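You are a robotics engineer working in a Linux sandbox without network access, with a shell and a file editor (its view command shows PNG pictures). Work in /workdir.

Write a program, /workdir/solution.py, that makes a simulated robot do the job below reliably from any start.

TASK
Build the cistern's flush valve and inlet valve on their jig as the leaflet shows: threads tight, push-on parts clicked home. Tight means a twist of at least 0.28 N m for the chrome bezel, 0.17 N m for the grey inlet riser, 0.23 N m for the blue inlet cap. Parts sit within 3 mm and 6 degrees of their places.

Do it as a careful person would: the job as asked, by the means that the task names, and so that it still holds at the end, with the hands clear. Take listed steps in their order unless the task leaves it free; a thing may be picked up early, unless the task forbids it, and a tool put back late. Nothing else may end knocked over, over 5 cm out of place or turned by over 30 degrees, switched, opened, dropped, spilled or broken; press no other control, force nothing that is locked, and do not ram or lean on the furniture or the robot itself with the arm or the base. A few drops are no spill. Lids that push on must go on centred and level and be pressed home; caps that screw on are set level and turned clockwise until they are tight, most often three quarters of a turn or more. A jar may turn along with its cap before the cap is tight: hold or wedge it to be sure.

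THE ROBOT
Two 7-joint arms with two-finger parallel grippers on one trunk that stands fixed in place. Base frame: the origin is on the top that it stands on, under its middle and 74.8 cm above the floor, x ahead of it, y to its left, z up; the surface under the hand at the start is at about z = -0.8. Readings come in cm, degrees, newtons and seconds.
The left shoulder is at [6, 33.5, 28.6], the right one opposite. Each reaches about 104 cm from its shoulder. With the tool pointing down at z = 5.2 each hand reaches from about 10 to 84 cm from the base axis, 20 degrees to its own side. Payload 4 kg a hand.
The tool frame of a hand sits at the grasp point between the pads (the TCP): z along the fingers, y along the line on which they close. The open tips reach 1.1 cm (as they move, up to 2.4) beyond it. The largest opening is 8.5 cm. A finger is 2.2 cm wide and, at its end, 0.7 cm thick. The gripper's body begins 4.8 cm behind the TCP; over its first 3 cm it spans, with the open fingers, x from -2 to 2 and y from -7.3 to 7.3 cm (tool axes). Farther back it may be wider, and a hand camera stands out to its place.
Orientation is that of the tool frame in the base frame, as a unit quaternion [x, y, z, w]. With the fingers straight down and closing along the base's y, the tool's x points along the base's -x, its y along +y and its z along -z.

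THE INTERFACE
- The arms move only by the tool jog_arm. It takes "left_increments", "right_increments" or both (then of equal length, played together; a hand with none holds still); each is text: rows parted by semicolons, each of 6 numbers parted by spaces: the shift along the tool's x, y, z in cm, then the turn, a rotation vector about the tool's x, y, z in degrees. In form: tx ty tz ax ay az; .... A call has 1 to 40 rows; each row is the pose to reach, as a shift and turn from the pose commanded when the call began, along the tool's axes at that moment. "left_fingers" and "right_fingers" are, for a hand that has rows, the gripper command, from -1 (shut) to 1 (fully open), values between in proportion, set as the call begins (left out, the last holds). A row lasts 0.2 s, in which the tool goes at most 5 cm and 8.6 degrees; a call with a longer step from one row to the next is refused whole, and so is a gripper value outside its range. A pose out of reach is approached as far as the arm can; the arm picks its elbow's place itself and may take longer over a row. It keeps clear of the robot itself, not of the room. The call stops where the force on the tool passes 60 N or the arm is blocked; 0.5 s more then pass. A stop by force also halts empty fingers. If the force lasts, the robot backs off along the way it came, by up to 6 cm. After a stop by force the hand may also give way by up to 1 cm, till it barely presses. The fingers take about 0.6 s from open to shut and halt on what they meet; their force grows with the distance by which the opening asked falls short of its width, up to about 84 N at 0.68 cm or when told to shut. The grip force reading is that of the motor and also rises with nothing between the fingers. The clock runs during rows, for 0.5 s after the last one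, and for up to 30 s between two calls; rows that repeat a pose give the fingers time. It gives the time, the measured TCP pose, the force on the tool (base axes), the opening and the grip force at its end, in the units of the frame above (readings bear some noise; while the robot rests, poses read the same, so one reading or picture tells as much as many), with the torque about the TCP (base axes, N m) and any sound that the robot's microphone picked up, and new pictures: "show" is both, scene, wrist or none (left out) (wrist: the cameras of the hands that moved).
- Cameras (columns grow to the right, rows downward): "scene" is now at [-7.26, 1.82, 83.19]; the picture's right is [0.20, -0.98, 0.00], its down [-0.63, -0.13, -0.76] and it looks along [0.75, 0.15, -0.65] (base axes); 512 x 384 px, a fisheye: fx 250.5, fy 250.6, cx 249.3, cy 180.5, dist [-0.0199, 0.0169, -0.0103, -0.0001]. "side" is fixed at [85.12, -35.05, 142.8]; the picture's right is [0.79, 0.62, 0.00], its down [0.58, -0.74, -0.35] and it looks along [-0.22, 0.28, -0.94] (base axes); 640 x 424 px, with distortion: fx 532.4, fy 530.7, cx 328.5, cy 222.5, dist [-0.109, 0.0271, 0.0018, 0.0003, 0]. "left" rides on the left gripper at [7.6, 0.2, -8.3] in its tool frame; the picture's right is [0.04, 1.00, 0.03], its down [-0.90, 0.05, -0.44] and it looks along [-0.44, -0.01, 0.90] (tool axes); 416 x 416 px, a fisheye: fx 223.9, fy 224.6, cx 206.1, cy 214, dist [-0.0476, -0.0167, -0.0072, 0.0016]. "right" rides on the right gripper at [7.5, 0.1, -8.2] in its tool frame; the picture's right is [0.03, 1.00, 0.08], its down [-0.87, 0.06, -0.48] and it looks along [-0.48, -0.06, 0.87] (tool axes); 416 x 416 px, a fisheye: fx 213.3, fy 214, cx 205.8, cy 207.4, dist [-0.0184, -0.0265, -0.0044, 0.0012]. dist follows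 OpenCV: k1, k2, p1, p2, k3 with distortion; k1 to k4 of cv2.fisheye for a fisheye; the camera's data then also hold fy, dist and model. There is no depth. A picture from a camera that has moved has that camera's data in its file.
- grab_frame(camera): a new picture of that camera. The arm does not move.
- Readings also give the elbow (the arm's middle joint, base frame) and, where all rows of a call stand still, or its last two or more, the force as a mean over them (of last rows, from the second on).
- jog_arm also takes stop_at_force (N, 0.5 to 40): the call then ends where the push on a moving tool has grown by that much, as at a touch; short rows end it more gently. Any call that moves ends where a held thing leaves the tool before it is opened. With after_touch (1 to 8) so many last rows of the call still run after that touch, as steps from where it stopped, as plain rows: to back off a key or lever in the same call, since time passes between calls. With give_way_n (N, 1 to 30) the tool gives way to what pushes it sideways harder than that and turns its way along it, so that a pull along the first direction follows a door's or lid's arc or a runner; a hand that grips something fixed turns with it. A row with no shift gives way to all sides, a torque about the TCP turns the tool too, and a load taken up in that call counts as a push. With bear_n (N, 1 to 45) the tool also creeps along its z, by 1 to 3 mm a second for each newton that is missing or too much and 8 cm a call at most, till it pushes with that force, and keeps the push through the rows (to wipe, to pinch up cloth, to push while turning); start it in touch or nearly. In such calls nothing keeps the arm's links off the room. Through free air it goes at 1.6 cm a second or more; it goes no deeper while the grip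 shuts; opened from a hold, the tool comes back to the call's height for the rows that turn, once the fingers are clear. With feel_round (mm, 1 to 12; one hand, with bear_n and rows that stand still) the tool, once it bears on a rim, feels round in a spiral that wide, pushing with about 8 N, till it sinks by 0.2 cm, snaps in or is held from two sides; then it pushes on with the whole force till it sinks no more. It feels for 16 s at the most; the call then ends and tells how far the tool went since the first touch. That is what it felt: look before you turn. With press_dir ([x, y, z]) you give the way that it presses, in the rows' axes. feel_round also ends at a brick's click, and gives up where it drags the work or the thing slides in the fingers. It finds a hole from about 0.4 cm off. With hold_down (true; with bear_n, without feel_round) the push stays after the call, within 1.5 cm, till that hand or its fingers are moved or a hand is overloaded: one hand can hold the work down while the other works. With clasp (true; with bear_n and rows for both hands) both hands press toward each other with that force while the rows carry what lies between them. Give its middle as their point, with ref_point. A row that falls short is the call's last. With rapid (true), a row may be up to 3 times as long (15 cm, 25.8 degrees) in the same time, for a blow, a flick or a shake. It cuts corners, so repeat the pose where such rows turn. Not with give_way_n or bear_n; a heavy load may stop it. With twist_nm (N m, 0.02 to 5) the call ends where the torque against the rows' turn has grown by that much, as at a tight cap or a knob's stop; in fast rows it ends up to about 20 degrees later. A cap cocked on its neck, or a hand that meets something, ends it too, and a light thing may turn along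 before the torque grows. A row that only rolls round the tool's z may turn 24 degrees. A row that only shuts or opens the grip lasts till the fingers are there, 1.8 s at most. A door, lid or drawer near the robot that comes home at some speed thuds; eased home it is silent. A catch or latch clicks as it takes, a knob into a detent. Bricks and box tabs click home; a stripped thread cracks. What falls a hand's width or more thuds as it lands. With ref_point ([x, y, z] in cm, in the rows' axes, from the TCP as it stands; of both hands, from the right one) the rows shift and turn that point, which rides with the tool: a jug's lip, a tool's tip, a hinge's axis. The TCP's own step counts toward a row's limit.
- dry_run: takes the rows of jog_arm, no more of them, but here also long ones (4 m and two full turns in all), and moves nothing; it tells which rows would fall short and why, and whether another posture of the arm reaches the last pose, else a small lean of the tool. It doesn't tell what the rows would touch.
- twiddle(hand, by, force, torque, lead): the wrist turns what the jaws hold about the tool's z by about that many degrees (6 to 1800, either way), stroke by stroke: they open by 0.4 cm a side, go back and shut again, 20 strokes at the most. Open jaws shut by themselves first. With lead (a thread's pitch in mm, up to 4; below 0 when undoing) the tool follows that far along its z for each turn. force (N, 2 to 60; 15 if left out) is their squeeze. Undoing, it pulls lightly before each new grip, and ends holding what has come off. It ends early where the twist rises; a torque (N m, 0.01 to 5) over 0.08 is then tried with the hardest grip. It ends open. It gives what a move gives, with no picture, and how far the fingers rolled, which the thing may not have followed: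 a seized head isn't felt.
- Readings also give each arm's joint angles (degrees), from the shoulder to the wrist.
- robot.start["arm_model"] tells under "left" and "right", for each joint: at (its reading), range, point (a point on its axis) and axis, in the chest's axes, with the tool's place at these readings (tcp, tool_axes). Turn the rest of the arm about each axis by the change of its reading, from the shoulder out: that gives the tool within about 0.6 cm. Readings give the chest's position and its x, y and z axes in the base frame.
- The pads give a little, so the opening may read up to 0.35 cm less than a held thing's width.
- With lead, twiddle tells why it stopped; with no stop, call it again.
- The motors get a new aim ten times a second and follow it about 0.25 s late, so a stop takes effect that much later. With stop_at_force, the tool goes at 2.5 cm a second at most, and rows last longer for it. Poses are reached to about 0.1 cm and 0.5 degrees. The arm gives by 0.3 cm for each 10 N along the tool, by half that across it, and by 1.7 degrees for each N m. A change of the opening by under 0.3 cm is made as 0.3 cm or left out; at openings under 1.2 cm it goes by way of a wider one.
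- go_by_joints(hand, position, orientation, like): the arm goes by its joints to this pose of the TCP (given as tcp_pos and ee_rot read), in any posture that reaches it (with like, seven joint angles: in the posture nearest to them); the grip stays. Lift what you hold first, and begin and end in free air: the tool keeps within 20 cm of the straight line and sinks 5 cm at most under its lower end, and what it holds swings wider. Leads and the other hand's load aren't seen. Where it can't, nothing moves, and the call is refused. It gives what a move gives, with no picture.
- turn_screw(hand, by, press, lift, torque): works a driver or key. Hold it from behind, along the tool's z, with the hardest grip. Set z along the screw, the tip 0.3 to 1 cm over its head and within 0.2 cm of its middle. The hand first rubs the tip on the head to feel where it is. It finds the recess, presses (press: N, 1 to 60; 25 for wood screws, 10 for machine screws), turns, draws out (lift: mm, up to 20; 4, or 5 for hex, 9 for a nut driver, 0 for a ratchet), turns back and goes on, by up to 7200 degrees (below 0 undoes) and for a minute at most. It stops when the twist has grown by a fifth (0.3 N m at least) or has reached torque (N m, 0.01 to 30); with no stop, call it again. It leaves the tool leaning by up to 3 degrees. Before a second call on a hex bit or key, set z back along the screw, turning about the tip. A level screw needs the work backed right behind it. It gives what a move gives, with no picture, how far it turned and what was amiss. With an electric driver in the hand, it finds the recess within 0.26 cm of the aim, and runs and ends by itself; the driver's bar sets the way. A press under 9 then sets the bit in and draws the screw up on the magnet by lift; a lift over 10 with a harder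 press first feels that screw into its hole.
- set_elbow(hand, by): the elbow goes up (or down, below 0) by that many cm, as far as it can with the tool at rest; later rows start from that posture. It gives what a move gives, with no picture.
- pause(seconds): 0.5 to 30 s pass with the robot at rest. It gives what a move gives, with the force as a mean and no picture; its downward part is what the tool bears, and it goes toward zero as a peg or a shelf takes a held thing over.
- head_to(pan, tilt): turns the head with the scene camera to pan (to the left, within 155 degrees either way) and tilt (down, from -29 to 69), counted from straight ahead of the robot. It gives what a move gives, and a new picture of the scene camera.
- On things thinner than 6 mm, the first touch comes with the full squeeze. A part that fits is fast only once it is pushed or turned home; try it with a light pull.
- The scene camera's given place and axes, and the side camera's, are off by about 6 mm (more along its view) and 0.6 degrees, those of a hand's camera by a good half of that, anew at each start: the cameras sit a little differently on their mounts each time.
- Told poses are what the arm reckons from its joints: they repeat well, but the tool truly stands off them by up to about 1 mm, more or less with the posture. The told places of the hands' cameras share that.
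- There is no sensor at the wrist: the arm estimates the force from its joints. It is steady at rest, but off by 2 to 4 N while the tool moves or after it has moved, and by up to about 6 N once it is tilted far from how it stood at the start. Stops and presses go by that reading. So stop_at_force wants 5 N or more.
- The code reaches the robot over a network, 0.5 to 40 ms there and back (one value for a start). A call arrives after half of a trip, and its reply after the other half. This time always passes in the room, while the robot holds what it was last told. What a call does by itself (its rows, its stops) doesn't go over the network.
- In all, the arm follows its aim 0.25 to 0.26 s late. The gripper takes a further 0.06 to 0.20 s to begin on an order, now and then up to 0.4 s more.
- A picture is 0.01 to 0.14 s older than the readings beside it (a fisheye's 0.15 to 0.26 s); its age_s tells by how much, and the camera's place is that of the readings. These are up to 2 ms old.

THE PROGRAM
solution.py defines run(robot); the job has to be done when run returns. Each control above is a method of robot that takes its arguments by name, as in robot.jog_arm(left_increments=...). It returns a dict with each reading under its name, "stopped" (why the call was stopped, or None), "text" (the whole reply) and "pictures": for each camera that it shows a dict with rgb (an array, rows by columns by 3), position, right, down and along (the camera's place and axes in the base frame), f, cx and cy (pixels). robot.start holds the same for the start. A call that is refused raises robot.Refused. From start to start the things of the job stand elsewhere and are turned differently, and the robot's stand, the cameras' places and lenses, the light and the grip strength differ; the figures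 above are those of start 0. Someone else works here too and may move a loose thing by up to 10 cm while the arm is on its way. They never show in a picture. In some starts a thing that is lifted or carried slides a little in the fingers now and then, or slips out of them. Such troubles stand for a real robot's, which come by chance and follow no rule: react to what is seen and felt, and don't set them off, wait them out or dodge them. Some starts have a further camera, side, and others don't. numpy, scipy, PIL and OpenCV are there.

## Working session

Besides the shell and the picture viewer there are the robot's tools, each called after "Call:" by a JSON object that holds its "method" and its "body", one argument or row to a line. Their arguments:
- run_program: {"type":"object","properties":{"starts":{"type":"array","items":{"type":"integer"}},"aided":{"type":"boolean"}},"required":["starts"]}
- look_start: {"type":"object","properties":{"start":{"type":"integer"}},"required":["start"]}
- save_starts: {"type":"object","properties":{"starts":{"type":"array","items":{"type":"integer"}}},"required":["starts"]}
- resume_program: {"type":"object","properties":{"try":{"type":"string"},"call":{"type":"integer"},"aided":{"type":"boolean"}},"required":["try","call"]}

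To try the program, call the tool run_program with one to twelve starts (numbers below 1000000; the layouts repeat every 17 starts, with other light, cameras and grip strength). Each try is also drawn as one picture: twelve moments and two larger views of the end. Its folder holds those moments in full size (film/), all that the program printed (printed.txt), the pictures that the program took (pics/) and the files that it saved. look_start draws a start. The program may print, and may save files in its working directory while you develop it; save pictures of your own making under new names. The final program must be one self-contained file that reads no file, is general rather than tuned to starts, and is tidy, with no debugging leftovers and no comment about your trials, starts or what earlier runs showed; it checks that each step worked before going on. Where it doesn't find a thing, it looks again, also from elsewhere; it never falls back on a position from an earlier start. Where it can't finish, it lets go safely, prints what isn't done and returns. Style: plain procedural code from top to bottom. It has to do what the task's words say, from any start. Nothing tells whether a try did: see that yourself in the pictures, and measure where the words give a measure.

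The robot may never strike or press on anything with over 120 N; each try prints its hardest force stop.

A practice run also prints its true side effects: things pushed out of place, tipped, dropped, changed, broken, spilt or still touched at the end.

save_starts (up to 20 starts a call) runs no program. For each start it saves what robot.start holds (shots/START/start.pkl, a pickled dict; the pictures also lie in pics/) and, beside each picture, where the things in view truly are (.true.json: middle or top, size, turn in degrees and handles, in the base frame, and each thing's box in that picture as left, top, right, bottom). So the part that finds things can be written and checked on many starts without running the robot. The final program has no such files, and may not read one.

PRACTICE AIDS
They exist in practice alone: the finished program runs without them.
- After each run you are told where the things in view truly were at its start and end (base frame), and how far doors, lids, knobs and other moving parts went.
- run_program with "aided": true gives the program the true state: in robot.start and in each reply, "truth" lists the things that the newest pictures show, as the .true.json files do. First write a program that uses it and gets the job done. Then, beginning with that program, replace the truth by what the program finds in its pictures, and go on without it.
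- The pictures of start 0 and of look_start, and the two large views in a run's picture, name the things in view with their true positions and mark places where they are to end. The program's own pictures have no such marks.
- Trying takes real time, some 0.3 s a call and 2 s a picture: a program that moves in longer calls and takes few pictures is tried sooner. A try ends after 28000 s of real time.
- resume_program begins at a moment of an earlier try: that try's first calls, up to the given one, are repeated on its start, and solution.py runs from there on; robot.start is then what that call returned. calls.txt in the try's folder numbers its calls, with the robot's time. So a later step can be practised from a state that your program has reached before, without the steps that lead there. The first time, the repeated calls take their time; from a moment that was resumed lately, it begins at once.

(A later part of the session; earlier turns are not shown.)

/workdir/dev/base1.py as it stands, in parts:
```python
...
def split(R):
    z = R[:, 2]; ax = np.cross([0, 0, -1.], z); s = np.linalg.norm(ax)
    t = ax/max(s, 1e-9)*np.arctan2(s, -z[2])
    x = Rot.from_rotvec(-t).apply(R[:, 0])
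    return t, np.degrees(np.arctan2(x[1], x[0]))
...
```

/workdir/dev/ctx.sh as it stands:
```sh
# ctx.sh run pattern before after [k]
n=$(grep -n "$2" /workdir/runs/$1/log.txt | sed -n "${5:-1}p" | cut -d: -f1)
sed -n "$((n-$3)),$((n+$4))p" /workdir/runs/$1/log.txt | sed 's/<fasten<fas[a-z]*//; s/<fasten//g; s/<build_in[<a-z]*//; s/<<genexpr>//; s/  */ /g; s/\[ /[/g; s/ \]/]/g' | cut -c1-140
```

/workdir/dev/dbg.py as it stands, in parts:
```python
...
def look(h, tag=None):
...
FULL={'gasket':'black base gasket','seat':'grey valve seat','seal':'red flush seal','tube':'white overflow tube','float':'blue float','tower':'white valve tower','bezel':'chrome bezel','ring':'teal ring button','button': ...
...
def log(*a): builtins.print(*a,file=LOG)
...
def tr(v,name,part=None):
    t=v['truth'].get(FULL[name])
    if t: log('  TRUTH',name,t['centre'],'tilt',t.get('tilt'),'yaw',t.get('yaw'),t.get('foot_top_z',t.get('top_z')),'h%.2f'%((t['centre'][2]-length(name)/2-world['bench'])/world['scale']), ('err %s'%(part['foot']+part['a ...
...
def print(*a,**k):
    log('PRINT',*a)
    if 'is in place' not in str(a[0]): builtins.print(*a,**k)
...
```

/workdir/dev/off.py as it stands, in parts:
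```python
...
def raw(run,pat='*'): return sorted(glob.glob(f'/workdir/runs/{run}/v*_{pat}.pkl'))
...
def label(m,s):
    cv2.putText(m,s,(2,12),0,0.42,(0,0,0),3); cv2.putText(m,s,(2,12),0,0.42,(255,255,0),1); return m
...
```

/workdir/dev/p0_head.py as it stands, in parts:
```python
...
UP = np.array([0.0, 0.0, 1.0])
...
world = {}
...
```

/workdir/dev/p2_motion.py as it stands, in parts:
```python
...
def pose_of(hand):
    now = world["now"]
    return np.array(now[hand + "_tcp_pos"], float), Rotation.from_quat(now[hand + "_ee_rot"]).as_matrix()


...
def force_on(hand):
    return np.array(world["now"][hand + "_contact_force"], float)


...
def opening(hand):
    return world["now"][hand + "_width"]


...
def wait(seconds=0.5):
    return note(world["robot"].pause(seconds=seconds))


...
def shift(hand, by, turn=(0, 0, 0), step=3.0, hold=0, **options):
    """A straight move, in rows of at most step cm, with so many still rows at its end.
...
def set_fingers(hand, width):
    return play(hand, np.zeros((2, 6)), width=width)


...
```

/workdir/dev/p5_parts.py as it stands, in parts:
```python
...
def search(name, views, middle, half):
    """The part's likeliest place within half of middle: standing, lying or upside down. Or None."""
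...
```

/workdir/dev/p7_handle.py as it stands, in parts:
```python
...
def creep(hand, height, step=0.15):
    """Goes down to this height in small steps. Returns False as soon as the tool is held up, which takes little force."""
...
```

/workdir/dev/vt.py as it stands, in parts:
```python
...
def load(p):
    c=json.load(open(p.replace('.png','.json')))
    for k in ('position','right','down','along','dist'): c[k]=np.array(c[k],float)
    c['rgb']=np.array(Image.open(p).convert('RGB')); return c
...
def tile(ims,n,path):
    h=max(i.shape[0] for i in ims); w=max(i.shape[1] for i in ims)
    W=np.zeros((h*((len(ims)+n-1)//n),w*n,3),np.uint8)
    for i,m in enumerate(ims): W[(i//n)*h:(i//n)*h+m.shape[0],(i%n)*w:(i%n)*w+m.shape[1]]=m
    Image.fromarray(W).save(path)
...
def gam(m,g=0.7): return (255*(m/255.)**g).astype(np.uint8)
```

```bash
cd /workdir/dev && grep -n "TRUTH filter\|TRUTH riser\|at_home riser\|at_home filter\|home filter\|home cup\|TRUTH cup\|DONE" ../runs/033_start197/log.txt | tail -22 | cut -c1-200; for r in ../runs/033_start* ../runs/032_start*; do n=$(grep -n "home diaphragm" $r/log.txt | head -1 | cut -d: -f1); [ -z "$n" ] && continue; echo $r $(tail -n +$n $r/log.txt | awk '/release/{exit} /creep<insert/{last=$0} /back_off/{match(last,/d\[[^]]*\]/); printf "%s ", substr(last,RSTART,RLENGTH)}' | sed 's/  */ /g' | cut -c1-150) $(grep -A1 "at_home diaphragm" $r/log.txt | head -2 | grep -o "h1[0-9.]*") $(grep -A1 "at_home filter" $r/log.txt | tail -1 | grep -o "h1[0-9.]*"); done
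```

```text
816:  TRUTH riser [24.1, -13.8, 7.7] tilt 0 yaw 180.0 [1.6, 13.9] h1.98 err [-0.   -0.05  0.07]
822:  TRUTH riser [24.1, -13.8, 7.7] tilt 0 yaw 180.0 [1.6, 13.9] h1.98 err [-0.04 -0.07  0.07]
827:  TRUTH riser [41.8, -3.3, 10.9] tilt 0 yaw -126.0 [4.7, 17.1] h5.41 err [-0.02 -0.04  0.04]
844: at_home riser [ 0.04 -0.05  0.57] [-0.15 -0.23 57.  ] score 0.53
845:  TRUTH riser [41.7, -3.4, 8.3] tilt 0 yaw -125.0 [2.1, 14.4] h2.63 err [ 0.06 -0.06  0.03]
980: at_home riser [ 0.02 -0.08  0.01] [-0.16  0.03 57.  ] score 0.57
981:  TRUTH riser [41.7, -3.4, 7.7] tilt 0 yaw 173.0 [1.6, 13.9] h1.98 err [ 0.05 -0.06  0.07]
982:DONE riser [] t1355
990:  TRUTH cup [49.0, -15.0, 1.6] tilt 0 yaw -62.0 [-0.3, 3.4] h0.04 err [ 0.06  0.05 -0.04]
996:  TRUTH cup [49.1, -15.0, 1.6] tilt 0 yaw -62.0 [-0.3, 3.4] h0.04 err [-0.02  0.02 -0.04]
1003:  TRUTH cup [41.8, -3.4, 17.8] tilt 0 yaw 17.0 [16.0, 19.7] h17.42 err [-0.03  0.06 -0.01]
1004: home cup [ 0.07 -0.01 -0.  ] score 0.54
1043: at_home cup [0.06 0.03 0.01] [ 0.65 -0.2  57.  ] score 0.62
1044:  TRUTH cup [41.8, -3.4, 9.4] tilt 0 yaw 17.0 [7.6, 11.3] h8.41 err [0.02 0.04 0.02]
1046:DONE cup [] t1414
1056:  TRUTH filter [24.7, -19.3, 1.3] tilt 0 yaw -84.0 [-0.3, 2.8] h0.07 err [-0.   -0.01 -0.06]
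1062:  TRUTH filter [24.7, -19.3, 1.3] tilt 0 yaw -84.0 [-0.3, 2.8] h0.07 err [ 0.03 -0.05 -0.06]
1068:  TRUTH filter [41.8, -3.3, 17.5] tilt 0 yaw 166.0 [15.9, 19.0] h17.44 err [-0.07 -0.03 -0.02]
1069: home filter [ 0.04 -0.03  0.  ] score 0.61
1092: at_home filter [ 0.04 -0.01  0.  ] [ 0.25 -0.03 57.  ] score 0.56
1093:  TRUTH filter [41.8, -3.4, 13.7] tilt 0 yaw 166.0 [12.2, 15.3] h13.37 err [-0.02  0.    0.08]
1095:DONE filter [] t1470
../runs/033_start188 h16.32 h13.57
../runs/033_start189 h16.38 h13.42
../runs/033_start191 h16.22 h13.45
../runs/033_start192 h16.43 h13.45
../runs/033_start193 h16.38 h13.53
../runs/033_start194 h16.10 h13.39
../runs/033_start197 h13.37
../runs/033_start199 h16.32 h13.58
../runs/033_start200 h16.25 h13.52
../runs/033_start201 h16.29 h13.61
../runs/033_start202 h16.19 h13.52
../runs/032_start173 h16.35 h13.48
../runs/032_start176 h16.29 h13.54
../runs/032_start178 h16.13 h13.41
../runs/032_start179 h16.41 h13.38
../runs/032_start180 h16.17 h13.42
../runs/032_start181 h16.29 h13.45
../runs/032_start182 h16.24 h13.50
../runs/032_start183 h16.38 h13.54
../runs/032_start186 h16.11 h13.40
```

```bash
cd /workdir/dev; cat > di.py <<'E'
import sys,re,glob
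name=sys.argv[1]
for r in sorted(sum((glob.glob('/workdir/runs/%s_start*'%a) for a in sys.argv[2:]),[])):
    L=open(r+'/log.txt').read().split('\n'); out=[]; on=False; last=''
    for i,l in enumerate(L):
        if l.startswith(' home '+name) and 'load '+name in L[i-2]: on=True; out.append('| err'+L[i-1].split('err')[-1]); n=0
        if on and 'creep<insert' in l: last=re.search(r' d(\[[^\]]*\])',l).group(1)
        if on and 'back_off' in l and last:
            n+=1
            if n<5: out.append(re.sub(' +',' ',last))
            last=''
        if on and l.startswith(' at_home '+name): on=False; m=re.search(r' h(-?[0-9.]+)',L[i+1]); out.append('n=%d -> %s'%(n,m and m.group(1)))
    print(r[-12:],*out)
E
python3 di.py diaphragm 032 033; sh ctx.sh 033_start197 "load diaphragm" 14 2
```

```text
032_start170
032_start172
032_start173 | err [-0.03  0.04 -0.06] n=0 -> 16.35
032_start176 | err [ 0.06 -0.08 -0.08] n=0 -> 16.29
032_start178 | err [-0.04 -0.   -0.  ] n=0 -> 16.13
032_start179 | err [-0.04  0.03 -0.04] n=0 -> 16.41
032_start180 | err [-0.01 -0.07 -0.11] n=0 -> 16.17
032_start181 | err [ 0.02 -0.02 -0.1 ] n=0 -> 16.29
032_start182 | err [-0.04 -0.09 -0.02] n=0 -> 16.24
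032_start183 | err [-0.1  -0.11 -0.06] n=0 -> 16.38
032_start185
032_start186 | err [-0.05 -0.1  -0.02] n=0 -> 16.11
033_start187
033_start188 | err [-0.    0.05 -0.04] n=0 -> 16.32
033_start189 | err [-0.    0.07 -0.05] n=0 -> 16.38
033_start191 | err [-0.04  0.04  0.04] n=0 -> 16.22
033_start192 | err [-0.12 -0.02 -0.08] n=0 -> 16.43
033_start193 | err [ 0.06 -0.03 -0.03] n=0 -> 16.38
033_start194 | err [0.13 0.04 0.14] n=0 -> 16.10
033_start197 | err [-0.02  0.03 -0.07] n=0 -> 2.82
033_start199 | err [-0.   -0.01 -0.11] n=0 -> 16.32
033_start200 | err [-0.01  0.   -0.04] n=0 -> 16.25
033_start201 | err [-0.06  0.08 -0.02] n=0 -> 16.29
033_start202 | err [-0.09 -0.09 -0.11] n=0 -> 16.19
 set_fingers<pick t1472 r [42.38 -23.16 66.13] F [-1.7 -0.2 -0.5] Tz-0.18 w 3.64 0.5 e[0 -2 4] 
 go_joints<route<park<trave t1475 l [42.34 23.16 66.14] F [-0.4 3.1 0.6] Tz-0.08 w 8.53 0.0 e[-4 2 4] 
 go_joints<route<travel<pic t1479 r [45.4 5.53 12.04] F [-0.1 -0.5 -1.4] Tz-0.05 w 3.64 0.1 e[-3 4 4] 
 go_joints<route<travel<pic t1480 r [45.4 5.48 5.86] F [-2.1 0.6 -0.1] Tz0.16 w 3.64 0.1 e[-3 -1 -3] 
 wait<look<pick t1481 r [45.41 5.47 5.91] F [-2. 0.5 0.] Tz0.15 w 3.64 0.1 e[-2 -2 2] 
 sight diaphragm [0.01 -0.02 0.] [0. 0. 1.] score 0.70
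 TRUTH diaphragm [45.4, 5.4, 0.1] tilt 0 yaw -67.0 [-0.3, 0.6] h0.03 err [0.04 0.07 -0.02]
 glide<pick t1482 r [45.37 5.47 3.91] F [-1.9 2.1 0.] Tz0.01 w 3.64 0.1 e[-7 0 2] 
 glide<lower<pick t1483 r [45.41 5.46 2.15] F [-0.5 1.8 -1.2] Tz0.07 w 3.64 0.1 e[-3 -1 0] 
 creep<pick t1484 r [45.46 5.46 2.02] F [-0.3 1.2 -0.4] Tz0.07 w 3.64 0.0 e[2 -1 2] 
 creep<pick t1485 r [45.48 5.48 1.99] F [-0.2 1.1 1.] Tz0.07 w 3.64 0.3 e[4 1 14] 
 glide<pick t1486 r [45.42 5.43 2.07] F [-1.1 1.3 -0.3] Tz-0.01 w 3.64 0.0 e[-2 -4 -6] 
 set_fingers<pick t1487 r [45.41 5.47 2.13] F [-1.2 1.6 0.7] Tz-0.03 w 1.72 11.7 e[-3 0 0] 
 wait<look<pick t1488 r [45.41 5.47 2.13] F [-1.1 1.7 0.7] Tz-0.03 w 1.72 11.6 e[-3 0 0] 
 load diaphragm [-0.03 0. 2.45] moved [-0.02 0. -0.] [0.02 0. -0.] score 0.67
 TRUTH diaphragm [45.4, 5.4, 0.1] tilt 0 yaw -67.0 [-0.3, 0.6] h0.03 err [0.02 0.04 -0.04]
 pick t1489 r [45.46 5.45 5.94] F [-1.7 2.3 -1.6] Tz-0.09 w 1.72 11.1 e[2 -2 7] 
```

```bash
cd /workdir/dev && sed -i "s/'creep<insert' in l/'creep<' in l and ' d[' in l/" di.py && python3 di.py diaphragm 032 033; n=$(grep -n "PRINT At the diaphragm" ../runs/033_start197/log.txt | head -1 | cut -d: -f1); sh ctx.sh 033_start197 "PRINT At the diaphragm" 150 20 | grep -B1 back_off | grep creep | awk '{print $7,$8,$9,$13}' | tr '\n' ';'
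```

```text
032_start170
032_start172
032_start173 | err [-0.03  0.04 -0.06] [0.03 0.01 0.33] [ 0.03 -0.05 0.31] [-0.02 -0.09 0.24] [ 0.09 -0.01 0.27] n=6 -> 16.35
032_start176 | err [ 0.06 -0.08 -0.08] [0.09 0.07 0.43] [0.13 0.14 0.5 ] [0.19 0.06 0.37] n=3 -> 16.29
032_start178 | err [-0.04 -0.   -0.  ] [ 0.08 -0.09 0.31] [ 0.14 -0.15 0. ] n=2 -> 16.13
032_start179 | err [-0.04  0.03 -0.04] [ 0.06 -0.11 0.27] [ 0.02 -0.2 0.33] [ 0.04 -0.12 0.29] [ 0.13 -0.07 0.27] n=12 -> 16.41
032_start180 | err [-0.01 -0.07 -0.11] [ 0.05 -0.01 0.37] [0.22 0.07 0.52] [ 0.17 -0.04 0.51] [0.09 0.1 0.52] n=6 -> 16.17
032_start181 | err [ 0.02 -0.02 -0.1 ] [ 0.09 -0. 0.41] [0.2 0.13 0.55] [ 0.23 -0. 0.53] [0.05 0.1 0.02] n=4 -> 16.29
032_start182 | err [-0.04 -0.09 -0.02] [-0.01 0.05 0.39] [0.06 0.17 0.51] [0.08 0.01 0.45] [-0.07 0.13 0.43] n=5 -> 16.24
032_start183 | err [-0.1  -0.11 -0.06] [-0.09 -0.01 0.46] [ 0.06 -0.03 0.57] [-0.05 -0.07 0.48] [0.06 0.04 0.61] n=7 -> 16.38
032_start185
032_start186 | err [-0.05 -0.1  -0.02] [ 0.03 -0.02 0.01] n=1 -> 16.11
033_start187
033_start188 | err [-0.    0.05 -0.04] [-0.03 0.03 0.02] n=1 -> 16.32
033_start189 | err [-0.    0.07 -0.05] [ 0.01 -0.06 0.32] [-0.04 -0.01 0.31] [ 0.11 -0.09 0.31] [-0.02 -0.12 0.3 ] n=5 -> 16.38
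033_start191 | err [-0.04  0.04  0.04] [-0.06 -0.01 0.06] n=1 -> 16.22
033_start192 | err [-0.12 -0.02 -0.08] [-0.04 -0. 0.27] [-0.13 -0.13 0.22] [ 0.05 -0.01 0.22] [ 0.02 -0.06 0.1 ] n=4 -> 16.43
033_start193 | err [ 0.06 -0.03 -0.03] [0.09 0.04 0.41] [ 0.03 -0.06 0.41] [0.18 0.1 0.41] [ 0.19 -0.07 0.28] n=14 -> 16.38
033_start194 | err [0.13 0.04 0.14] [ 0.04 -0.07 0.52] [-0.07 -0.06 0.52] [ 0.1 -0.13 0.53] [-0.03 -0.13 0.55] n=5 -> 16.10
033_start197 | err [-0.02  0.03 -0.07] [0.07 0.02 0.34] [-0.06 -0.03 0.33] [0.2 0.09 0.47] [ 0.04 -0.05 0.31] n=32 -> 2.82
033_start199 | err [-0.   -0.01 -0.11] [-0.02 0.07 0.02] n=1 -> 16.32
033_start200 | err [-0.01  0.   -0.04] [-0.06 -0.03 0.06] n=1 -> 16.25
033_start201 | err [-0.06  0.08 -0.02] [-0.13 -0.01 0.1 ] n=1 -> 16.29
033_start202 | err [-0.09 -0.09 -0.11] [-0.04 -0. 0.42] [-0.06 -0.08 -0.01] n=2 -> 16.19
d[0.2 0.09 0.47] 4.];d[0.04 -0.05 0.31] 4.4];d[-0.04 0.04 0.31] 3.3];d[0.11 -0.02 0.3] 4.];d[0.08 0.06 0.3] 4.8];d[-0.01 -0.07 0.31] 4.3];d[-0.1 0.02 0.3] 3.3];d[-0.11 -0.03 0.29] 2.7];d[0.23 0.01 0.31] 5.5];d[0.22 0.15 0.33] 2.1];d[0.26 0.15 0.34] 3.];d[0.16 -0.11 0.31] 1.4];d[-0.01 0.18 0.28] 3.3];d[0.06 -0.21 0.29] 2.7];d[-0.11 0.16 0.26] 3.2];d[-0.14 -0.21 0.27] 1.7];d[-0.21 -0.06 0.24] 2.5];d[0.22 -0.06 0.23] 5.1];d[0.08 0.27 0.25] 2.6];d[-0.23 -0.13 0.26] 2.8];d[0.31 0.04 0.46] 1.6];d[0.28 0.24 0.45] 3.8];d[-0.06 -0.29 0.46] 0.1];d[-0.25 0.07 0.23] 1.9];d[0.34 0.21 0.48] 3.];d[0.31 -0.01 0.26] 4.];d[0.18 0.25 0.28] 3.5];d[-0.35 -0.08 0.25] 2.8];d[-0.28 -0.26 0.4] 1.3];d[0.13 -0.28 0.3] 1.];
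```

```bash
cd /workdir/dev && cat t_mc.py; sh ctx.sh 033_start199 "home gasket" 3 40
```

```text
exec(open('/workdir/dev/off.py').read())
rng=np.random.default_rng(int(sys.argv[1])); t0=time.time(); n=bad=0
runs=['032_start%d'%i for i in (173,176,178,179,180,181,182,183,186)]
while time.time()-t0<float(sys.argv[2]):
    run=rng.choice(runs); name=rng.choice(list(HOMES)); c=pickle.load(open(raw(run,'putin-'+name)[0],'rb')); world.update(c['world']); world['now']=dict(c['read']); world['held']={}; world['room']=ROOM; world['shunned']=[]
    tilt=np.radians(LYING[name]) if name in LYING and rng.random()<(.3 if name in FLAT else .8) else rng.choice([0,0 if either_way_up(name) or name in STEMMED else np.pi])
    axis=level(rng.uniform(0,360))*np.sin(tilt)+UP*np.cos(tilt)
    spot=from_body(world['jig'],[HOMES[name][0]+rng.normal()*12,rng.normal()*12,0]); part={'foot':resting(name,spot,axis),'axis':axis}
    if not on_open_bench(spot) or gaps(part_balls(name,part['foot'],axis),obstacles('left',[name])).min()<-.3: continue
    world['parts'][name]=part; n+=1; ok=plan_direct(name)
    for room in (ROOM,NO_ROOM):
        world['room']=room; ok=ok or first_transfer([name]) or first_transfer(hindrances(name))
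    if not ok: bad+=1; print(name,to_body(world['jig'],middle_of(name,part)).round(1),(axis@world['jig'][1]).round(1),flush=True)
print(bad,'of',n)
 wait<look<put_in t224 l [51.87 5.67 7.3] d[-0. 0.02 2.33] F [1.7 -0.2 1.] Tz0.20 w 3.04 0.0 e[0 2 -2] 
 load gasket [0. 0. 2.45] moved [0. 0. 0.] [0. 0. 0.] score 1.00
 TRUTH gasket [51.9, 5.6, 5.4] tilt None yaw None 5.9 h6.12 err [-0.03 0.07 -0.22]
 home gasket [-0.02 -0.07 0.] score 0.49
 glide<insert<put_in t225 l [51.84 5.54 5.7] d[-0.03 -0.11 0.73] F [1.8 -0.7 3.1] Tz0.06 w 3.04 0.1 e[-2 -4 -2] 
 glide<insert<put_in t226 l [51.86 5.65 5.7] d[-0.01 -0. 0.73] F [1.9 -0.2 2.8] Tz0.07 w 3.04 0.1 e[4 4 -2] 
 creep<insert t227 l [51.87 5.64 5.61] d[-0. -0.01 0.64] F [1.1 0. 1.9] Tz0.04 w 3.04 0.0 e[5 3 4] 
 creep<insert t228 l [51.79 5.6 5.34] d[-0.08 -0.05 0.37] F [0.4 -0.1 1.] Tz0.09 w 3.04 0.0 e[-3 -1 -8] 
 creep<insert t228 l [51.83 5.59 5.32] d[-0.04 -0.06 0.35] F [1.3 -0.1 2.9] Tz0.10 w 3.04 0.0 e[1 -2 5] 
 creep<insert t229 l [51.83 5.59 5.32] d[-0.04 -0.06 0.35] F [0.3 0.5 5.7] Tz0.08 w 3.04 0.0 e[1 -2 20] 
 back_off<put_in t230 l [51.8 5.61 5.38] d[-0.07 -0.04 0.41] F [0.7 -0.4 1.5] Tz0.04 w 3.04 0.1 e[-2 0 -9] 
 set_fingers<release<put_in t235 l [51.8 5.58 5.5] F [0.9 0.1 0.5] Tz-0.02 w 1.25 0.1 e[0 -3 12] 
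 release<put_in t236 l [51.77 5.63 9.99] F [0.8 -0.5 0.4] Tz-0.09 w 1.25 0.0 e[-3 2 11] 
 set_fingers<put_in<build_i t238 l [51.79 5.62 9.97] F [0.9 -0.5 0.4] Tz-0.09 w 8.51 0.0 e[-1 1 9] 
 wait<look<put_in t239 l [51.79 5.62 9.97] F [0.9 -0.5 0.5] Tz-0.09 w 8.51 0.1 e[-1 1 9] 
 at_home gasket NO
 TRUTH gasket [49.4, 1.8, 9.3] tilt None yaw None 10.4 h10.29 
PRINT At the gasket: it does not sit as it should.
 back_off<draw_back<recover t240 l [51.78 5.61 10.06] F [0.8 -1.3 0.2] Tz-0.05 w 8.51 0.0 e[-2 0 9] 
 glide<look_around<find_aga t241 l [51.86 5.64 17.32] F [-0.1 -1.5 2.6] Tz-0.26 w 8.51 0.1 e[5 1 -2] 
 set_fingers<look_around<fi t242 l [51.88 5.64 17.37] F [-0.2 -1.7 2.1] Tz-0.29 w 8.51 0.1 e[7 1 3] 
 set_fingers<look_around<fi t243 r [42.43 -23.16 66.07] F [0.1 0.6 -1.6] Tz-0.09 w 8.51 0.1 e[3 -1 -3] 
 go_joints<route<travel<clo t249 l [56.01 9.01 14.39] F [0. 0.4 0.7] Tz0.05 w 8.51 0.0 e[-4 -5 2] 
 wait<look<close_ups<look_a t250 l [56.02 9.01 14.38] F [0. 0.4 0.8] Tz0.04 w 8.51 0.1 e[-3 -5 1] 
 go_joints<route<travel<clo t251 l [56.02 9.03 18.] F [-0.3 1. 0.9] Tz-0.06 w 8.51 0.0 e[2 -2 0] 
 go_joints<route<travel<clo t255 l [52.59 8.19 17.13] F [0.6 -0.2 3.1] Tz-0.08 w 8.51 0.1 e[-1 -3 0] HEARD thud
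 go_joints<route<travel<clo t259 l [47.11 8.41 18.04] F [1.1 0.3 3.2] Tz-0.13 w 8.51 0.0 e[1 -1 4] 
 go_joints<route<travel<clo t260 l [47.13 8.39 14.32] F [2.1 0.4 4.3] Tz-0.01 w 8.51 0.1 e[3 -3 -5] 
 wait<look<close_ups<look_a t261 l [47.12 8.39 14.35] F [2.1 0.4 4.2] Tz-0.01 w 8.51 0.0 e[2 -3 -2] 
 go_joints<route<travel<clo t262 l [47.23 8.43 18.03] F [1. -1. 2.2] Tz-0.13 w 8.51 0.1 e[4 1 3] 
 go_joints<route<travel<clo t266 l [49.73 3.47 17.17] F [0.5 -0.9 2.5] Tz0.04 w 8.51 0.1 e[0 1 1] 
 go_joints<route<travel<clo t270 l [50.77 0.25 18.] F [-1.2 -0.9 0.7] Tz-0.22 w 8.51 0.1 e[0 1 0] 
 go_joints<route<travel<clo t271 l [50.75 0.19 14.35] F [0.8 -0.3 -1.7] Tz0.12 w 8.51 0.1 e[-2 -5 -2] 
 wait<look<close_ups<look_a t272 l [50.75 0.18 14.39] F [0.8 -0.3 -1.7] Tz0.12 w 8.51 0.0 e[-2 -6 2] 
 at_home gasket NO
 TRUTH gasket [52.3, 11.7, 14.2] tilt None yaw None 15.5 h15.52 
 glide<look_around<find_aga t274 l [50.78 0.25 17.3] F [-0.1 0.4 1.] Tz-0.06 w 8.51 0.1 e[-3 0 -4] 
 set_fingers<look_around<fi t275 l [50.81 0.24 17.35] F [0.6 -0.1 1.9] Tz-0.09 w 8.51 0.1 e[0 -1 1] 
 set_fingers<look_around<fi t276 r [42.43 -23.16 66.07] F [0.2 0.5 -1.6] Tz-0.10 w 8.51 0.0 e[3 -1 -3] 
 go_joints<route<travel<ove t279 l [32. 20.04 34.01] F [0.5 0.9 1.] Tz-0.13 w 8.51 0.0 e[0 4 1] 
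 wait<look<overview<look_ar t280 l [32.04 20. 33.98] F [0.4 0.9 0.9] Tz-0.13 w 8.51 0.0 e[4 0 -2] 
 go_joints<route<travel<ove t284 l [49.96 9.95 34.03] F [2.3 -1.3 2.] Tz-0.06 w 8.51 0.1 e[-4 -5 3] 
 wait<look<overview<look_ar t285 l [49.95 9.96 34.03] F [2.4 -1.3 2.] Tz-0.05 w 8.51 0.1 e[-5 -4 3] 
 go_joints<route<travel<ove t288 l [48.69 6.41 31.47] F [1.7 -0.2 2.1] Tz-0.10 w 8.51 0.0 e[0 -1 1] 
```

```bash
cd /workdir/dev && export OMP_NUM_THREADS=1 OPENBLAS_NUM_THREADS=1; cat > /tmp/a.py <<'E'
exec(open('/workdir/dev/off.py').read())
ims=[]
for run in ('033_start199','033_start200'):
  fs=[f for f in raw(run) if 'gasket' in f][:4]
  for f in fs:
    c=pickle.load(open(f,'rb')); m=cv2.resize(gam(c['rgb'],0.6)[130:380,80:330],(400,400),interpolation=cv2.INTER_CUBIC).copy(); ims.append(label(m,os.path.basename(f)))
tile(ims,4)
E
python3 /tmp/a.py; grep -n "def tile" -A8 vt.py; python3 di.py gasket 032 033; grep -h -A2 "set_fingers<release<put_in" ../runs/033_start*/log.txt | head -0; for r in ../runs/03[23]_start*; do grep -B1 "set_fingers<release<put_in" $r/log.txt | head -2 | sed 's/  */ /g' | awk '{printf "%s ", $2} END{print $(NF-2),$(NF-1),$NF}'; done | tr '\n' ';'
```

```text
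25:def tile(ims,n,path):
26-    h=max(i.shape[0] for i in ims); w=max(i.shape[1] for i in ims)
27-    W=np.zeros((h*((len(ims)+n-1)//n),w*n,3),np.uint8)
28-    for i,m in enumerate(ims): W[(i//n)*h:(i//n)*h+m.shape[0],(i%n)*w:(i%n)*w+m.shape[1]]=m
29-    Image.fromarray(W).save(path)
30-import pickle
31-def views(run,pat='*'):
32-    return [dict(pickle.load(open(f,'rb')),file=f) for f in sorted(glob.glob(f'/workdir/runs/{run}*/v*_{pat}.pkl'))]
33-def truth0(i):
032_start170 | err [-0.02  0.05 -0.08] [0.04 0.05 0.39] n=1 -> 3.53
032_start172
032_start173 | err [ 0.03  0.   -0.09] [ 0.01 -0. 0.39] n=1 -> 3.45
032_start176 | err [-0.05  0.07 -0.01] [0.01 0.02 0.5 ] n=1 -> 3.56
032_start178 | err [-0.05  0.05 -0.14] [0.02 0.1 0.25] n=1 -> 3.39
032_start179 | err [-0.01 -0.05 -0.17] [ 0.03 -0.03 0.32] n=1 -> 3.49
032_start180 | err [ 0.03 -0.01 -0.07] [ 0.01 -0.08 0.39] n=1 -> 3.44
032_start181 | err [ 0.01  0.02 -0.08] [ 0.02 -0. 0.37] n=1 -> 3.56
032_start182 | err [ 0.02 -0.06 -0.04] [ 0.07 -0.09 0.44] n=1 -> 3.51
032_start183 | err [-0.   -0.03 -0.01] [ 0.07 -0.09 0.43] n=1 -> 3.50
032_start185 | err [ 0.02  0.02 -0.07] [-0.03 -0.07 0.41] n=1 -> 3.54
032_start186 | err [-0.02 -0.06 -0.08] [ 0.05 -0.02 0.4 ] n=1 -> 3.48
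033_start187 | err [ 0.    0.03 -0.2 ] [-0.03 0.1 0.26] n=1 -> 3.42
033_start188 | err [-0.03 -0.04 -0.09] [-0.02 -0.05 0.42] n=1 -> 3.53
033_start189 | err [-0.04  0.1  -0.15] [-0.03 -0.09 0.24] n=1 -> 3.44
033_start191 | err [-0.   -0.11  0.02] [-0.04 -0.02 0.43] n=1 -> 3.55
033_start192 | err [-0.01 -0.02 -0.11] [0. 0.02 0.38] n=1 -> 3.51
033_start193 | err [-0.03  0.   -0.12] [-0.01 0.02 0.37] n=1 -> 3.55
033_start194 | err [-0.06  0.11 -0.01] [-0.04 0.08 0.38] n=1 -> 3.38
033_start197 | err [ 0.01 -0.08  0.04] [-0.05 -0.09 0.43] n=1 -> 3.40
033_start199 | err [-0.03  0.07 -0.22] [-0.04 -0.06 0.35] n=1 -> 10.29
033_start200 | err [-0.02  0.01 -0.08] [0.04 0.03 0.35] n=1 -> 3.47
033_start201 | err [-0.    0.05 -0.12] [ 0. -0.01 0.41] n=1 -> 3.59
033_start202 | err [-0.1  -0.04 -0.14] [ 0.02 -0.06 0.29] n=1 -> 3.54
t194 t196 2 -1 3];t269 t270 e[-2 -4 7];t255 t256 0 -1 11];t245 t246 0 -1 5];t267 t268 1 -1 5];t240 t241 e[-1 0 11];t303 t304 e[-1 1 2];t240 t241 1 0 -1];t235 t236 e[0 0 0];t478 t480 e[-2 2 -2];t277 t278 0 0 -1];t244 t245 0 0 11];t270 t272 e[-1 1 11];t252 t253 2 3 12];t249 t251 e[-2 0 13];t234 t235 1 -3 8];t317 t318 e[2 0 9];t264 t265 3 -1 10];t241 t242 e[-4 4 -5];t230 t235 0 -3 12];t404 t406 1 1 -6];t234 t236 0 -1 11];t339 t341 1 0 -2];Traceback (most recent call last):
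  File "/tmp/a.py", line 7, in <module>
    tile(ims,4)
    ~~~~^^^^^^^
TypeError: tile() missing 1 required positional argument: 'path'
awk: cmd. line:1: fatal: attempt to access field -2
```

View /tmp/t.png

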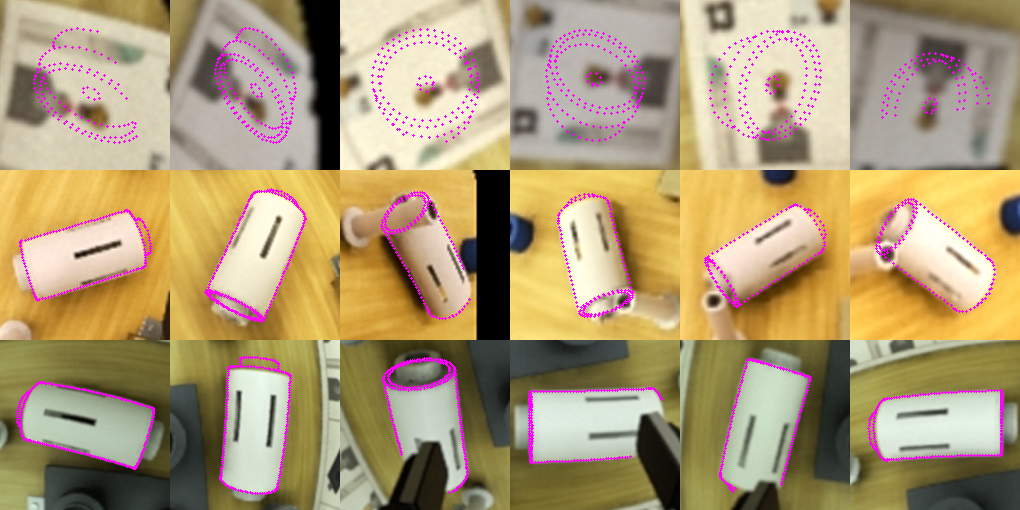

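```bash
cd /workdir/dev && export OMP_NUM_THREADS=1 OPENBLAS_NUM_THREADS=1; sed -i "s/^tile(ims,4)/tile(ims,4,'\/tmp\/t.png')/" /tmp/a.py; python3 /tmp/a.py
```

```text
(no output)
```

View /tmp/t.png

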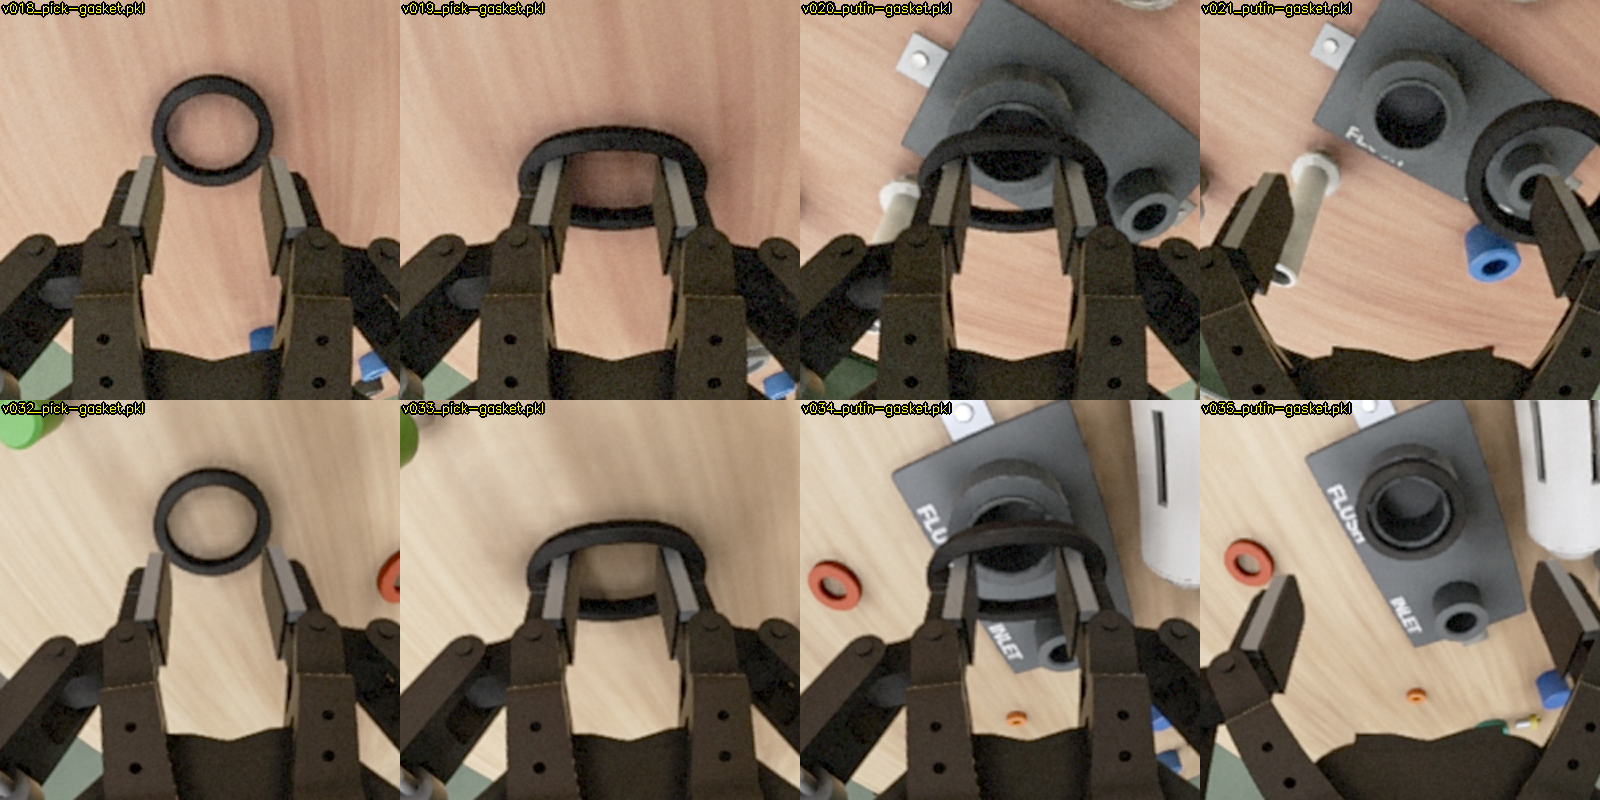

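```bash
cd /workdir/dev && awk '$0 ~ /22[5-9]\.|23[0-9]\./' ../runs/033_start199/calls.txt | head -20 | cut -c1-200; cat mkres.py; sh ctx.sh 033_start199 "sight gasket" 0 12; sh ctx.sh 033_start187 "sight gasket" 0 12
```

```text
96 225.4 s jog_arm
97 226.1 s jog_arm
98 226.8 s jog_arm
99 227.5 s jog_arm
100 228.2 s jog_arm
101 228.9 s jog_arm
102 229.7 s jog_arm
103 235.4 s jog_arm
104 236.5 s jog_arm
105 238.0 s jog_arm
106 239.0 s pause
107 239.1 s grab_frame
108 239.8 s jog_arm
817 1225.7 s jog_arm
818 1227.2 s go_by_joints
819 1230.7 s go_by_joints
820 1231.7 s pause
821 1231.7 s grab_frame
822 1232.8 s jog_arm
823 1233.5 s jog_arm
# mkres.py RUN VIEWINDEX extra files: builds solution.py with the world as it was at that view
import sys,glob,pickle,base64,zlib
run,k=sys.argv[1],int(sys.argv[2]); F=sorted(glob.glob(f'/workdir/runs/{run}/v*.pkl')); c=pickle.load(open(F[k],'rb'))
calls=[l.split()[0] for l in open(f'/workdir/runs/{run}/calls.txt') if 'grab_frame' in l][-len(F):]
src=''.join(open(f).read() for f in sorted(glob.glob('/workdir/dev/p[0-9]*.py')))+open('/workdir/dev/dbg.py').read()
src+='import base64,zlib\ndef restore(robot):\n    world.update({"aims":{},"clicks":0,"retreat":None,"next":None,"shunned":[],"posture":np.zeros(7)}); world.update(pickle.loads(zlib.decompress(base64.b64decode(%r))),robot=robot,now=robot.start)\n'%base64.b64encode(zlib.compress(pickle.dumps(c['world'])))
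src+=''.join(open('/workdir/dev/'+f).read() for f in sys.argv[3:])
open('/workdir/solution.py','w').write(src); compile(src,'s','exec'); print(F[k],'call',calls[k])
 sight gasket [-0. 0.01 0.04] [0. 0. 1.] score 0.89
 TRUTH gasket [71.4, 30.7, -0.2] tilt None yaw None 0.1 h0.14 err [0.03 -0.03 -0.11]
 glide<pick t207 l [71.45 30.66 3.42] F [1.5 -1.3 0.5] Tz-0.07 w 1.28 0.1 e[2 -1 3] 
 glide<lower<pick t208 l [71.44 30.69 1.84] F [-0.7 -2. 2.3] Tz0.11 w 1.25 0.2 e[1 2 11] 
 creep<pick t209 l [71.44 30.68 1.83] F [-2.1 -1.9 5.3] Tz0.10 w 1.25 0.1 e[1 1 25] 
 glide<pick t210 l [71.44 30.69 1.83] F [-1.3 -1.8 4.1] Tz0.10 w 1.25 0.0 e[1 2 14] 
 set_fingers<pick t216 l [71.42 30.68 1.83] F [0.4 -1.9 0.5] Tz0.08 w 3.04 0.0 e[-1 1 14] 
 wait<look<pick t217 l [71.42 30.68 1.83] F [0.4 -1.9 0.5] Tz0.08 w 3.04 0.0 e[-1 1 14] 
 load gasket [0. 0. 2.45] moved [-0.01 0. 0.] [0. 0. 0.] score 1.00
 TRUTH gasket [71.4, 30.7, -0.2] tilt None yaw None 0.2 h0.14 err [0.02 -0.02 -0.09]
 pick t218 l [71.39 30.67 5.33] F [0.8 -0.6 1.1] Tz-0.25 w 3.04 0.0 e[-4 0 -2] 
 go_joints<route<travel<put t220 l [71.39 30.7 18.02] d[19.52 25.05 13.05] F [0.9 -1.2 0.5] Tz-0.21 w 3.04 0.0 e[2 -2 2] 
 go_joints<route<travel<put t222 l [51.83 5.61 17.99] d[-0.04 -0.04 13.02] F [0.1 0.2 1.8] Tz-0.17 w 3.04 0.0 e[-4 -4 -1] 
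 sight gasket [-0.07 0.04 0.02] [0. 0. 1.] score 0.91
 TRUTH gasket [36.0, -11.6, -0.5] tilt None yaw None -0.1 h0.03 err [-0.06 0.01 0.]
 glide<pick t226 l [35.96 -11.56 3.22] F [-0.5 0.1 0.8] Tz-0.04 w 1.4 0.0 e[2 3 2] 
 glide<lower<pick t227 l [35.93 -11.57 1.56] F [-0.6 -0.2 3.1] Tz-0.03 w 1.4 0.5 e[-1 2 4] 
 creep<pick t228 l [35.93 -11.58 1.56] F [-1.3 0.6 6.3] Tz-0.04 w 1.4 0.1 e[-1 1 19] 
 glide<pick t228 l [35.93 -11.58 1.56] F [-1.5 0.5 6.4] Tz-0.05 w 1.4 0.1 e[-1 1 15] 
 set_fingers<pick t230 l [35.92 -11.57 1.55] F [-0.7 -0.7 2.] Tz-0.06 w 3.08 0.0 e[-2 2 14] 
 wait<look<pick t231 l [35.92 -11.58 1.56] F [-0.8 -0.7 2.1] Tz-0.05 w 3.08 0.1 e[-2 1 15] 
 load gasket [0. 0. 2.44] moved [-0.02 0. 0.] [0. 0. 0.] score 1.00
 TRUTH gasket [36.0, -11.6, -0.4] tilt None yaw None 0.0 h0.13 err [-0.08 0.02 -0.14]
 pick t232 l [35.93 -11.54 5.05] F [-1.1 0.4 -0.8] Tz-0.23 w 3.08 0.1 e[-1 5 -4] 
 go_joints<route<travel<put t234 l [35.89 -11.56 12.03] d[-17.59 -17.09 7.15] F [1.1 -0.5 0.6] Tz-0.13 w 3.08 0.0 e[-4 -1 3] 
 go_joints<route<travel<put t236 l [53.47 5.56 12.02] d[-0.01 0.03 7.14] F [-1. -1.1 0.9] Tz-0.08 w 3.08 0.2 e[-1 3 2] 
```

```bash
cd /workdir/dev && cat > /tmp/b.py <<'E'
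import glob,re
for r in sorted(glob.glob('/workdir/runs/03[0-3]_start*')):
    prev=None; out=[]
    for l in open(r+'/log.txt'):
        m=re.match(r'   (\S+) t(\d+) (\w) .* w ([\d.]+) ',l)
        if m:
            t=int(m.group(2))
            if prev and m.group(1).startswith(('set_fingers<release','set_fingers<pick')) and t-prev[0]>3 and not prev[2].startswith(('back_off','release','wait')): out.append((m.group(1)[12:19],t,t-prev[0],prev[1],m.group(4)))
            prev=(t,m.group(4),m.group(1))
    if out: print(r[-12:],out)
E
python3 /tmp/b.py; cat > r1.py <<'E'
def run(robot):
    restore(robot); h='left'; world['held']={}
    p,R=pose_of(h); world['aims'][h]=None
    def T(tag):
        v=look(h,tag); tr(v,'gasket'); t=v['truth'].get(FULL['gasket']); builtins.print(tag,world['now']['clock'],pose_of(h)[0],opening(h),t and t['centre'],t and t.get('top_z'))
    T('a')
    shift(h,0.3*UP); T('b')
    shift(h,1.5*UP); T('c')
    shift(h,2.7*UP); T('d')
    for i in range(3): wait(5); T('w')
E
python3 mkres.py 033_start199 20 r1.py
```

```text
033_start194 [('pick<bu', 251, 6, '1.36', '3.08')]
033_start199 [('pick<bu', 216, 6, '1.25', '3.04')]
033_start200 [('pick<bu', 490, 5, '5.51', '3.43')]
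/workdir/runs/033_start199/v020_putin-gasket.pkl call 95
```

Call:
{"method": "resume_program", "body": {
  "try": "033_start199",
  "call": 103,
  "aided": true
}}

```text
start 199: the program ran to its end; ended at 262 s after 20 calls; force stops 0; side effects: cw base ring is still touched; picture: runs/034_start199/film.png
truly, at the start (base frame, cm): black base gasket middle [71.4, 30.7, -0.2]; red flush seal middle [98.7, 22.9, -0.2]; white overflow tube middle [52.6, 13.3, 4.3], turned -113.0 degrees; blue float middle [39.0, 9.7, 1.1], turned -65.0 degrees; green centre button middle [68.3, 4.4, 1.8], turned 21.0 degrees; black float cup middle [24.7, 4.1, 1.3], turned 148.0 degrees; yellow inlet filter middle [25.3, -3.4, 1.0], turned -122.0 degrees; orange diaphragm middle [19.5, 23.0, -0.2], turned -111.0 degrees; grey valve seat middle [59.4, 23.3, 1.5], turned -134.0 degrees; white valve tower middle [81.3, 16.2, 2.1], turned -134.0 degrees; chrome bezel middle [53.9, -4.0, 0.4], turned -52.0 degrees; teal ring button middle [84.2, 30.7, 0.1], turned -66.0 degrees; grey inlet riser middle [28.4, -10.4, 7.5], turned -167.0 degrees; blue inlet cap middle [51.3, 25.6, 1.0], turned 60.0 degrees; leaflet middle [60.4, -21.7, 12.4], turned -166.0 degrees
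truly, at the end (base frame, cm): black base gasket middle [52.2, 5.1, 7.8]; red flush seal middle [98.7, 22.9, -0.2]; white overflow tube middle [52.6, 13.3, 4.3], turned -113.0 degrees; blue float middle [39.0, 9.7, 1.1], turned -65.0 degrees; green centre button middle [68.3, 4.4, 1.8], turned 21.0 degrees; black float cup middle [24.7, 4.1, 1.3], turned 148.0 degrees; yellow inlet filter middle [25.3, -3.4, 1.0], turned -122.0 degrees; orange diaphragm middle [19.5, 23.0, -0.2], turned -111.0 degrees; grey valve seat middle [59.4, 23.3, 1.5], turned -134.0 degrees; white valve tower middle [81.3, 16.2, 2.1], turned -134.0 degrees; chrome bezel middle [53.9, -4.0, 0.4], turned -52.0 degrees; teal ring button middle [84.2, 30.7, 0.1], turned -66.0 degrees; grey inlet riser middle [28.4, -10.4, 7.5], turned -167.0 degrees; blue inlet cap middle [51.3, 25.6, 1.0], turned 60.0 degrees; leaflet middle [60.4, -21.7, 12.4], turned -166.0 degrees
a 236.4 [51.82  5.59  5.49] 1.25 [52.2, 5.1, 3.3] 4.0
b 238.2 [51.78  5.59  5.74] 1.25 [52.2, 5.1, 3.6] 4.3
c 240.0 [51.81  5.68  7.25] 1.25 [52.3, 5.2, 5.1] 5.8
d 241.8 [51.77  5.64  9.95] 1.25 [52.2, 5.1, 7.8] 8.5
w 248.4 [51.77  5.64  9.95] 1.25 [52.2, 5.1, 7.8] 8.5
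w 254.9 [51.77  5.64  9.95] 1.25 [52.2, 5.1, 7.8] 8.5
w 261.5 [51.77  5.64  9.95] 1.25 [52.2, 5.1, 7.8] 8.5
```

```bash
cd /workdir/dev && export OMP_NUM_THREADS=1 OPENBLAS_NUM_THREADS=1; cat > sv.py <<'E'
exec(open('/workdir/dev/off.py').read())
ims=[]; F=raw(sys.argv[1])
for k in (map(int,sys.argv[2:]) if len(sys.argv)>2 else range(len(F))):
    f=F[k]; c=pickle.load(open(f,'rb')); m=cv2.resize(gam(c['rgb'],0.55)[130:380,80:330],(380,380),interpolation=cv2.INTER_CUBIC).copy(); ims.append(label(m,os.path.basename(f)))
tile(ims,4,'/tmp/t.png')
E
python3 sv.py 034_start199 0 2 3 6
```

```text
(no output)
```

View /tmp/t.png

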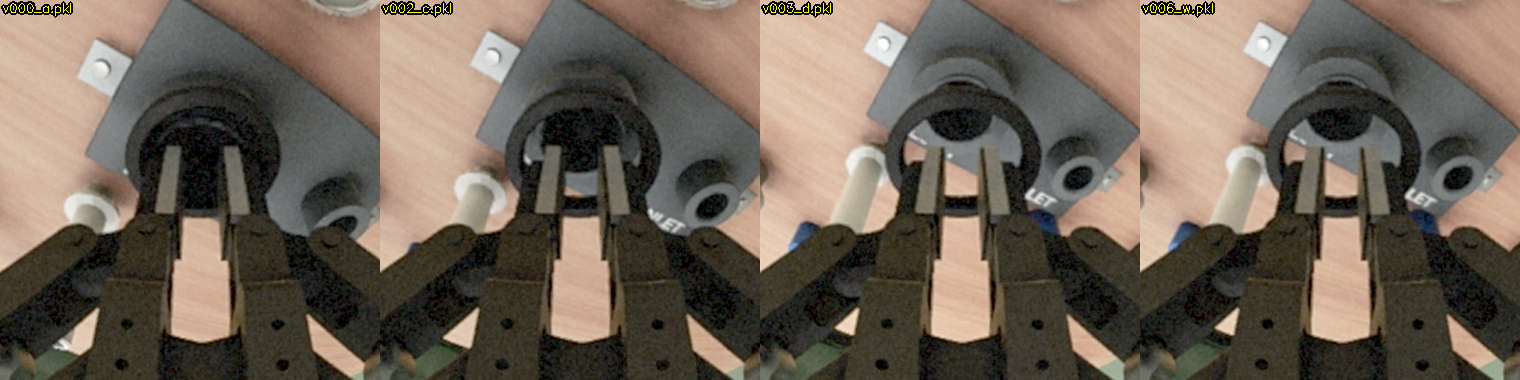

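```bash
cd /workdir/dev && cat > r1.py <<'E'
def run(robot):
    restore(robot); h='left'; world['held']={}
    p,R=pose_of(h); world['aims'][h]=None
    def T(tag):
        v=look(h,tag); tr(v,'gasket'); t=v['truth'].get(FULL['gasket']); builtins.print(tag,world['now']['clock'],pose_of(h)[0],opening(h),force_on(h),t and t['centre'],t and t.get('top_z'))
    set_fingers(h,0.2); T('a')
    creep(h,p[2]-0.9,0.3); T('b')
    shift(h,2.0*UP,step=0.5); T('c')
    shift(h,2.7*UP); T('d')
E
python3 mkres.py 033_start199 20 r1.py
```

```text
/workdir/runs/033_start199/v020_putin-gasket.pkl call 95
```

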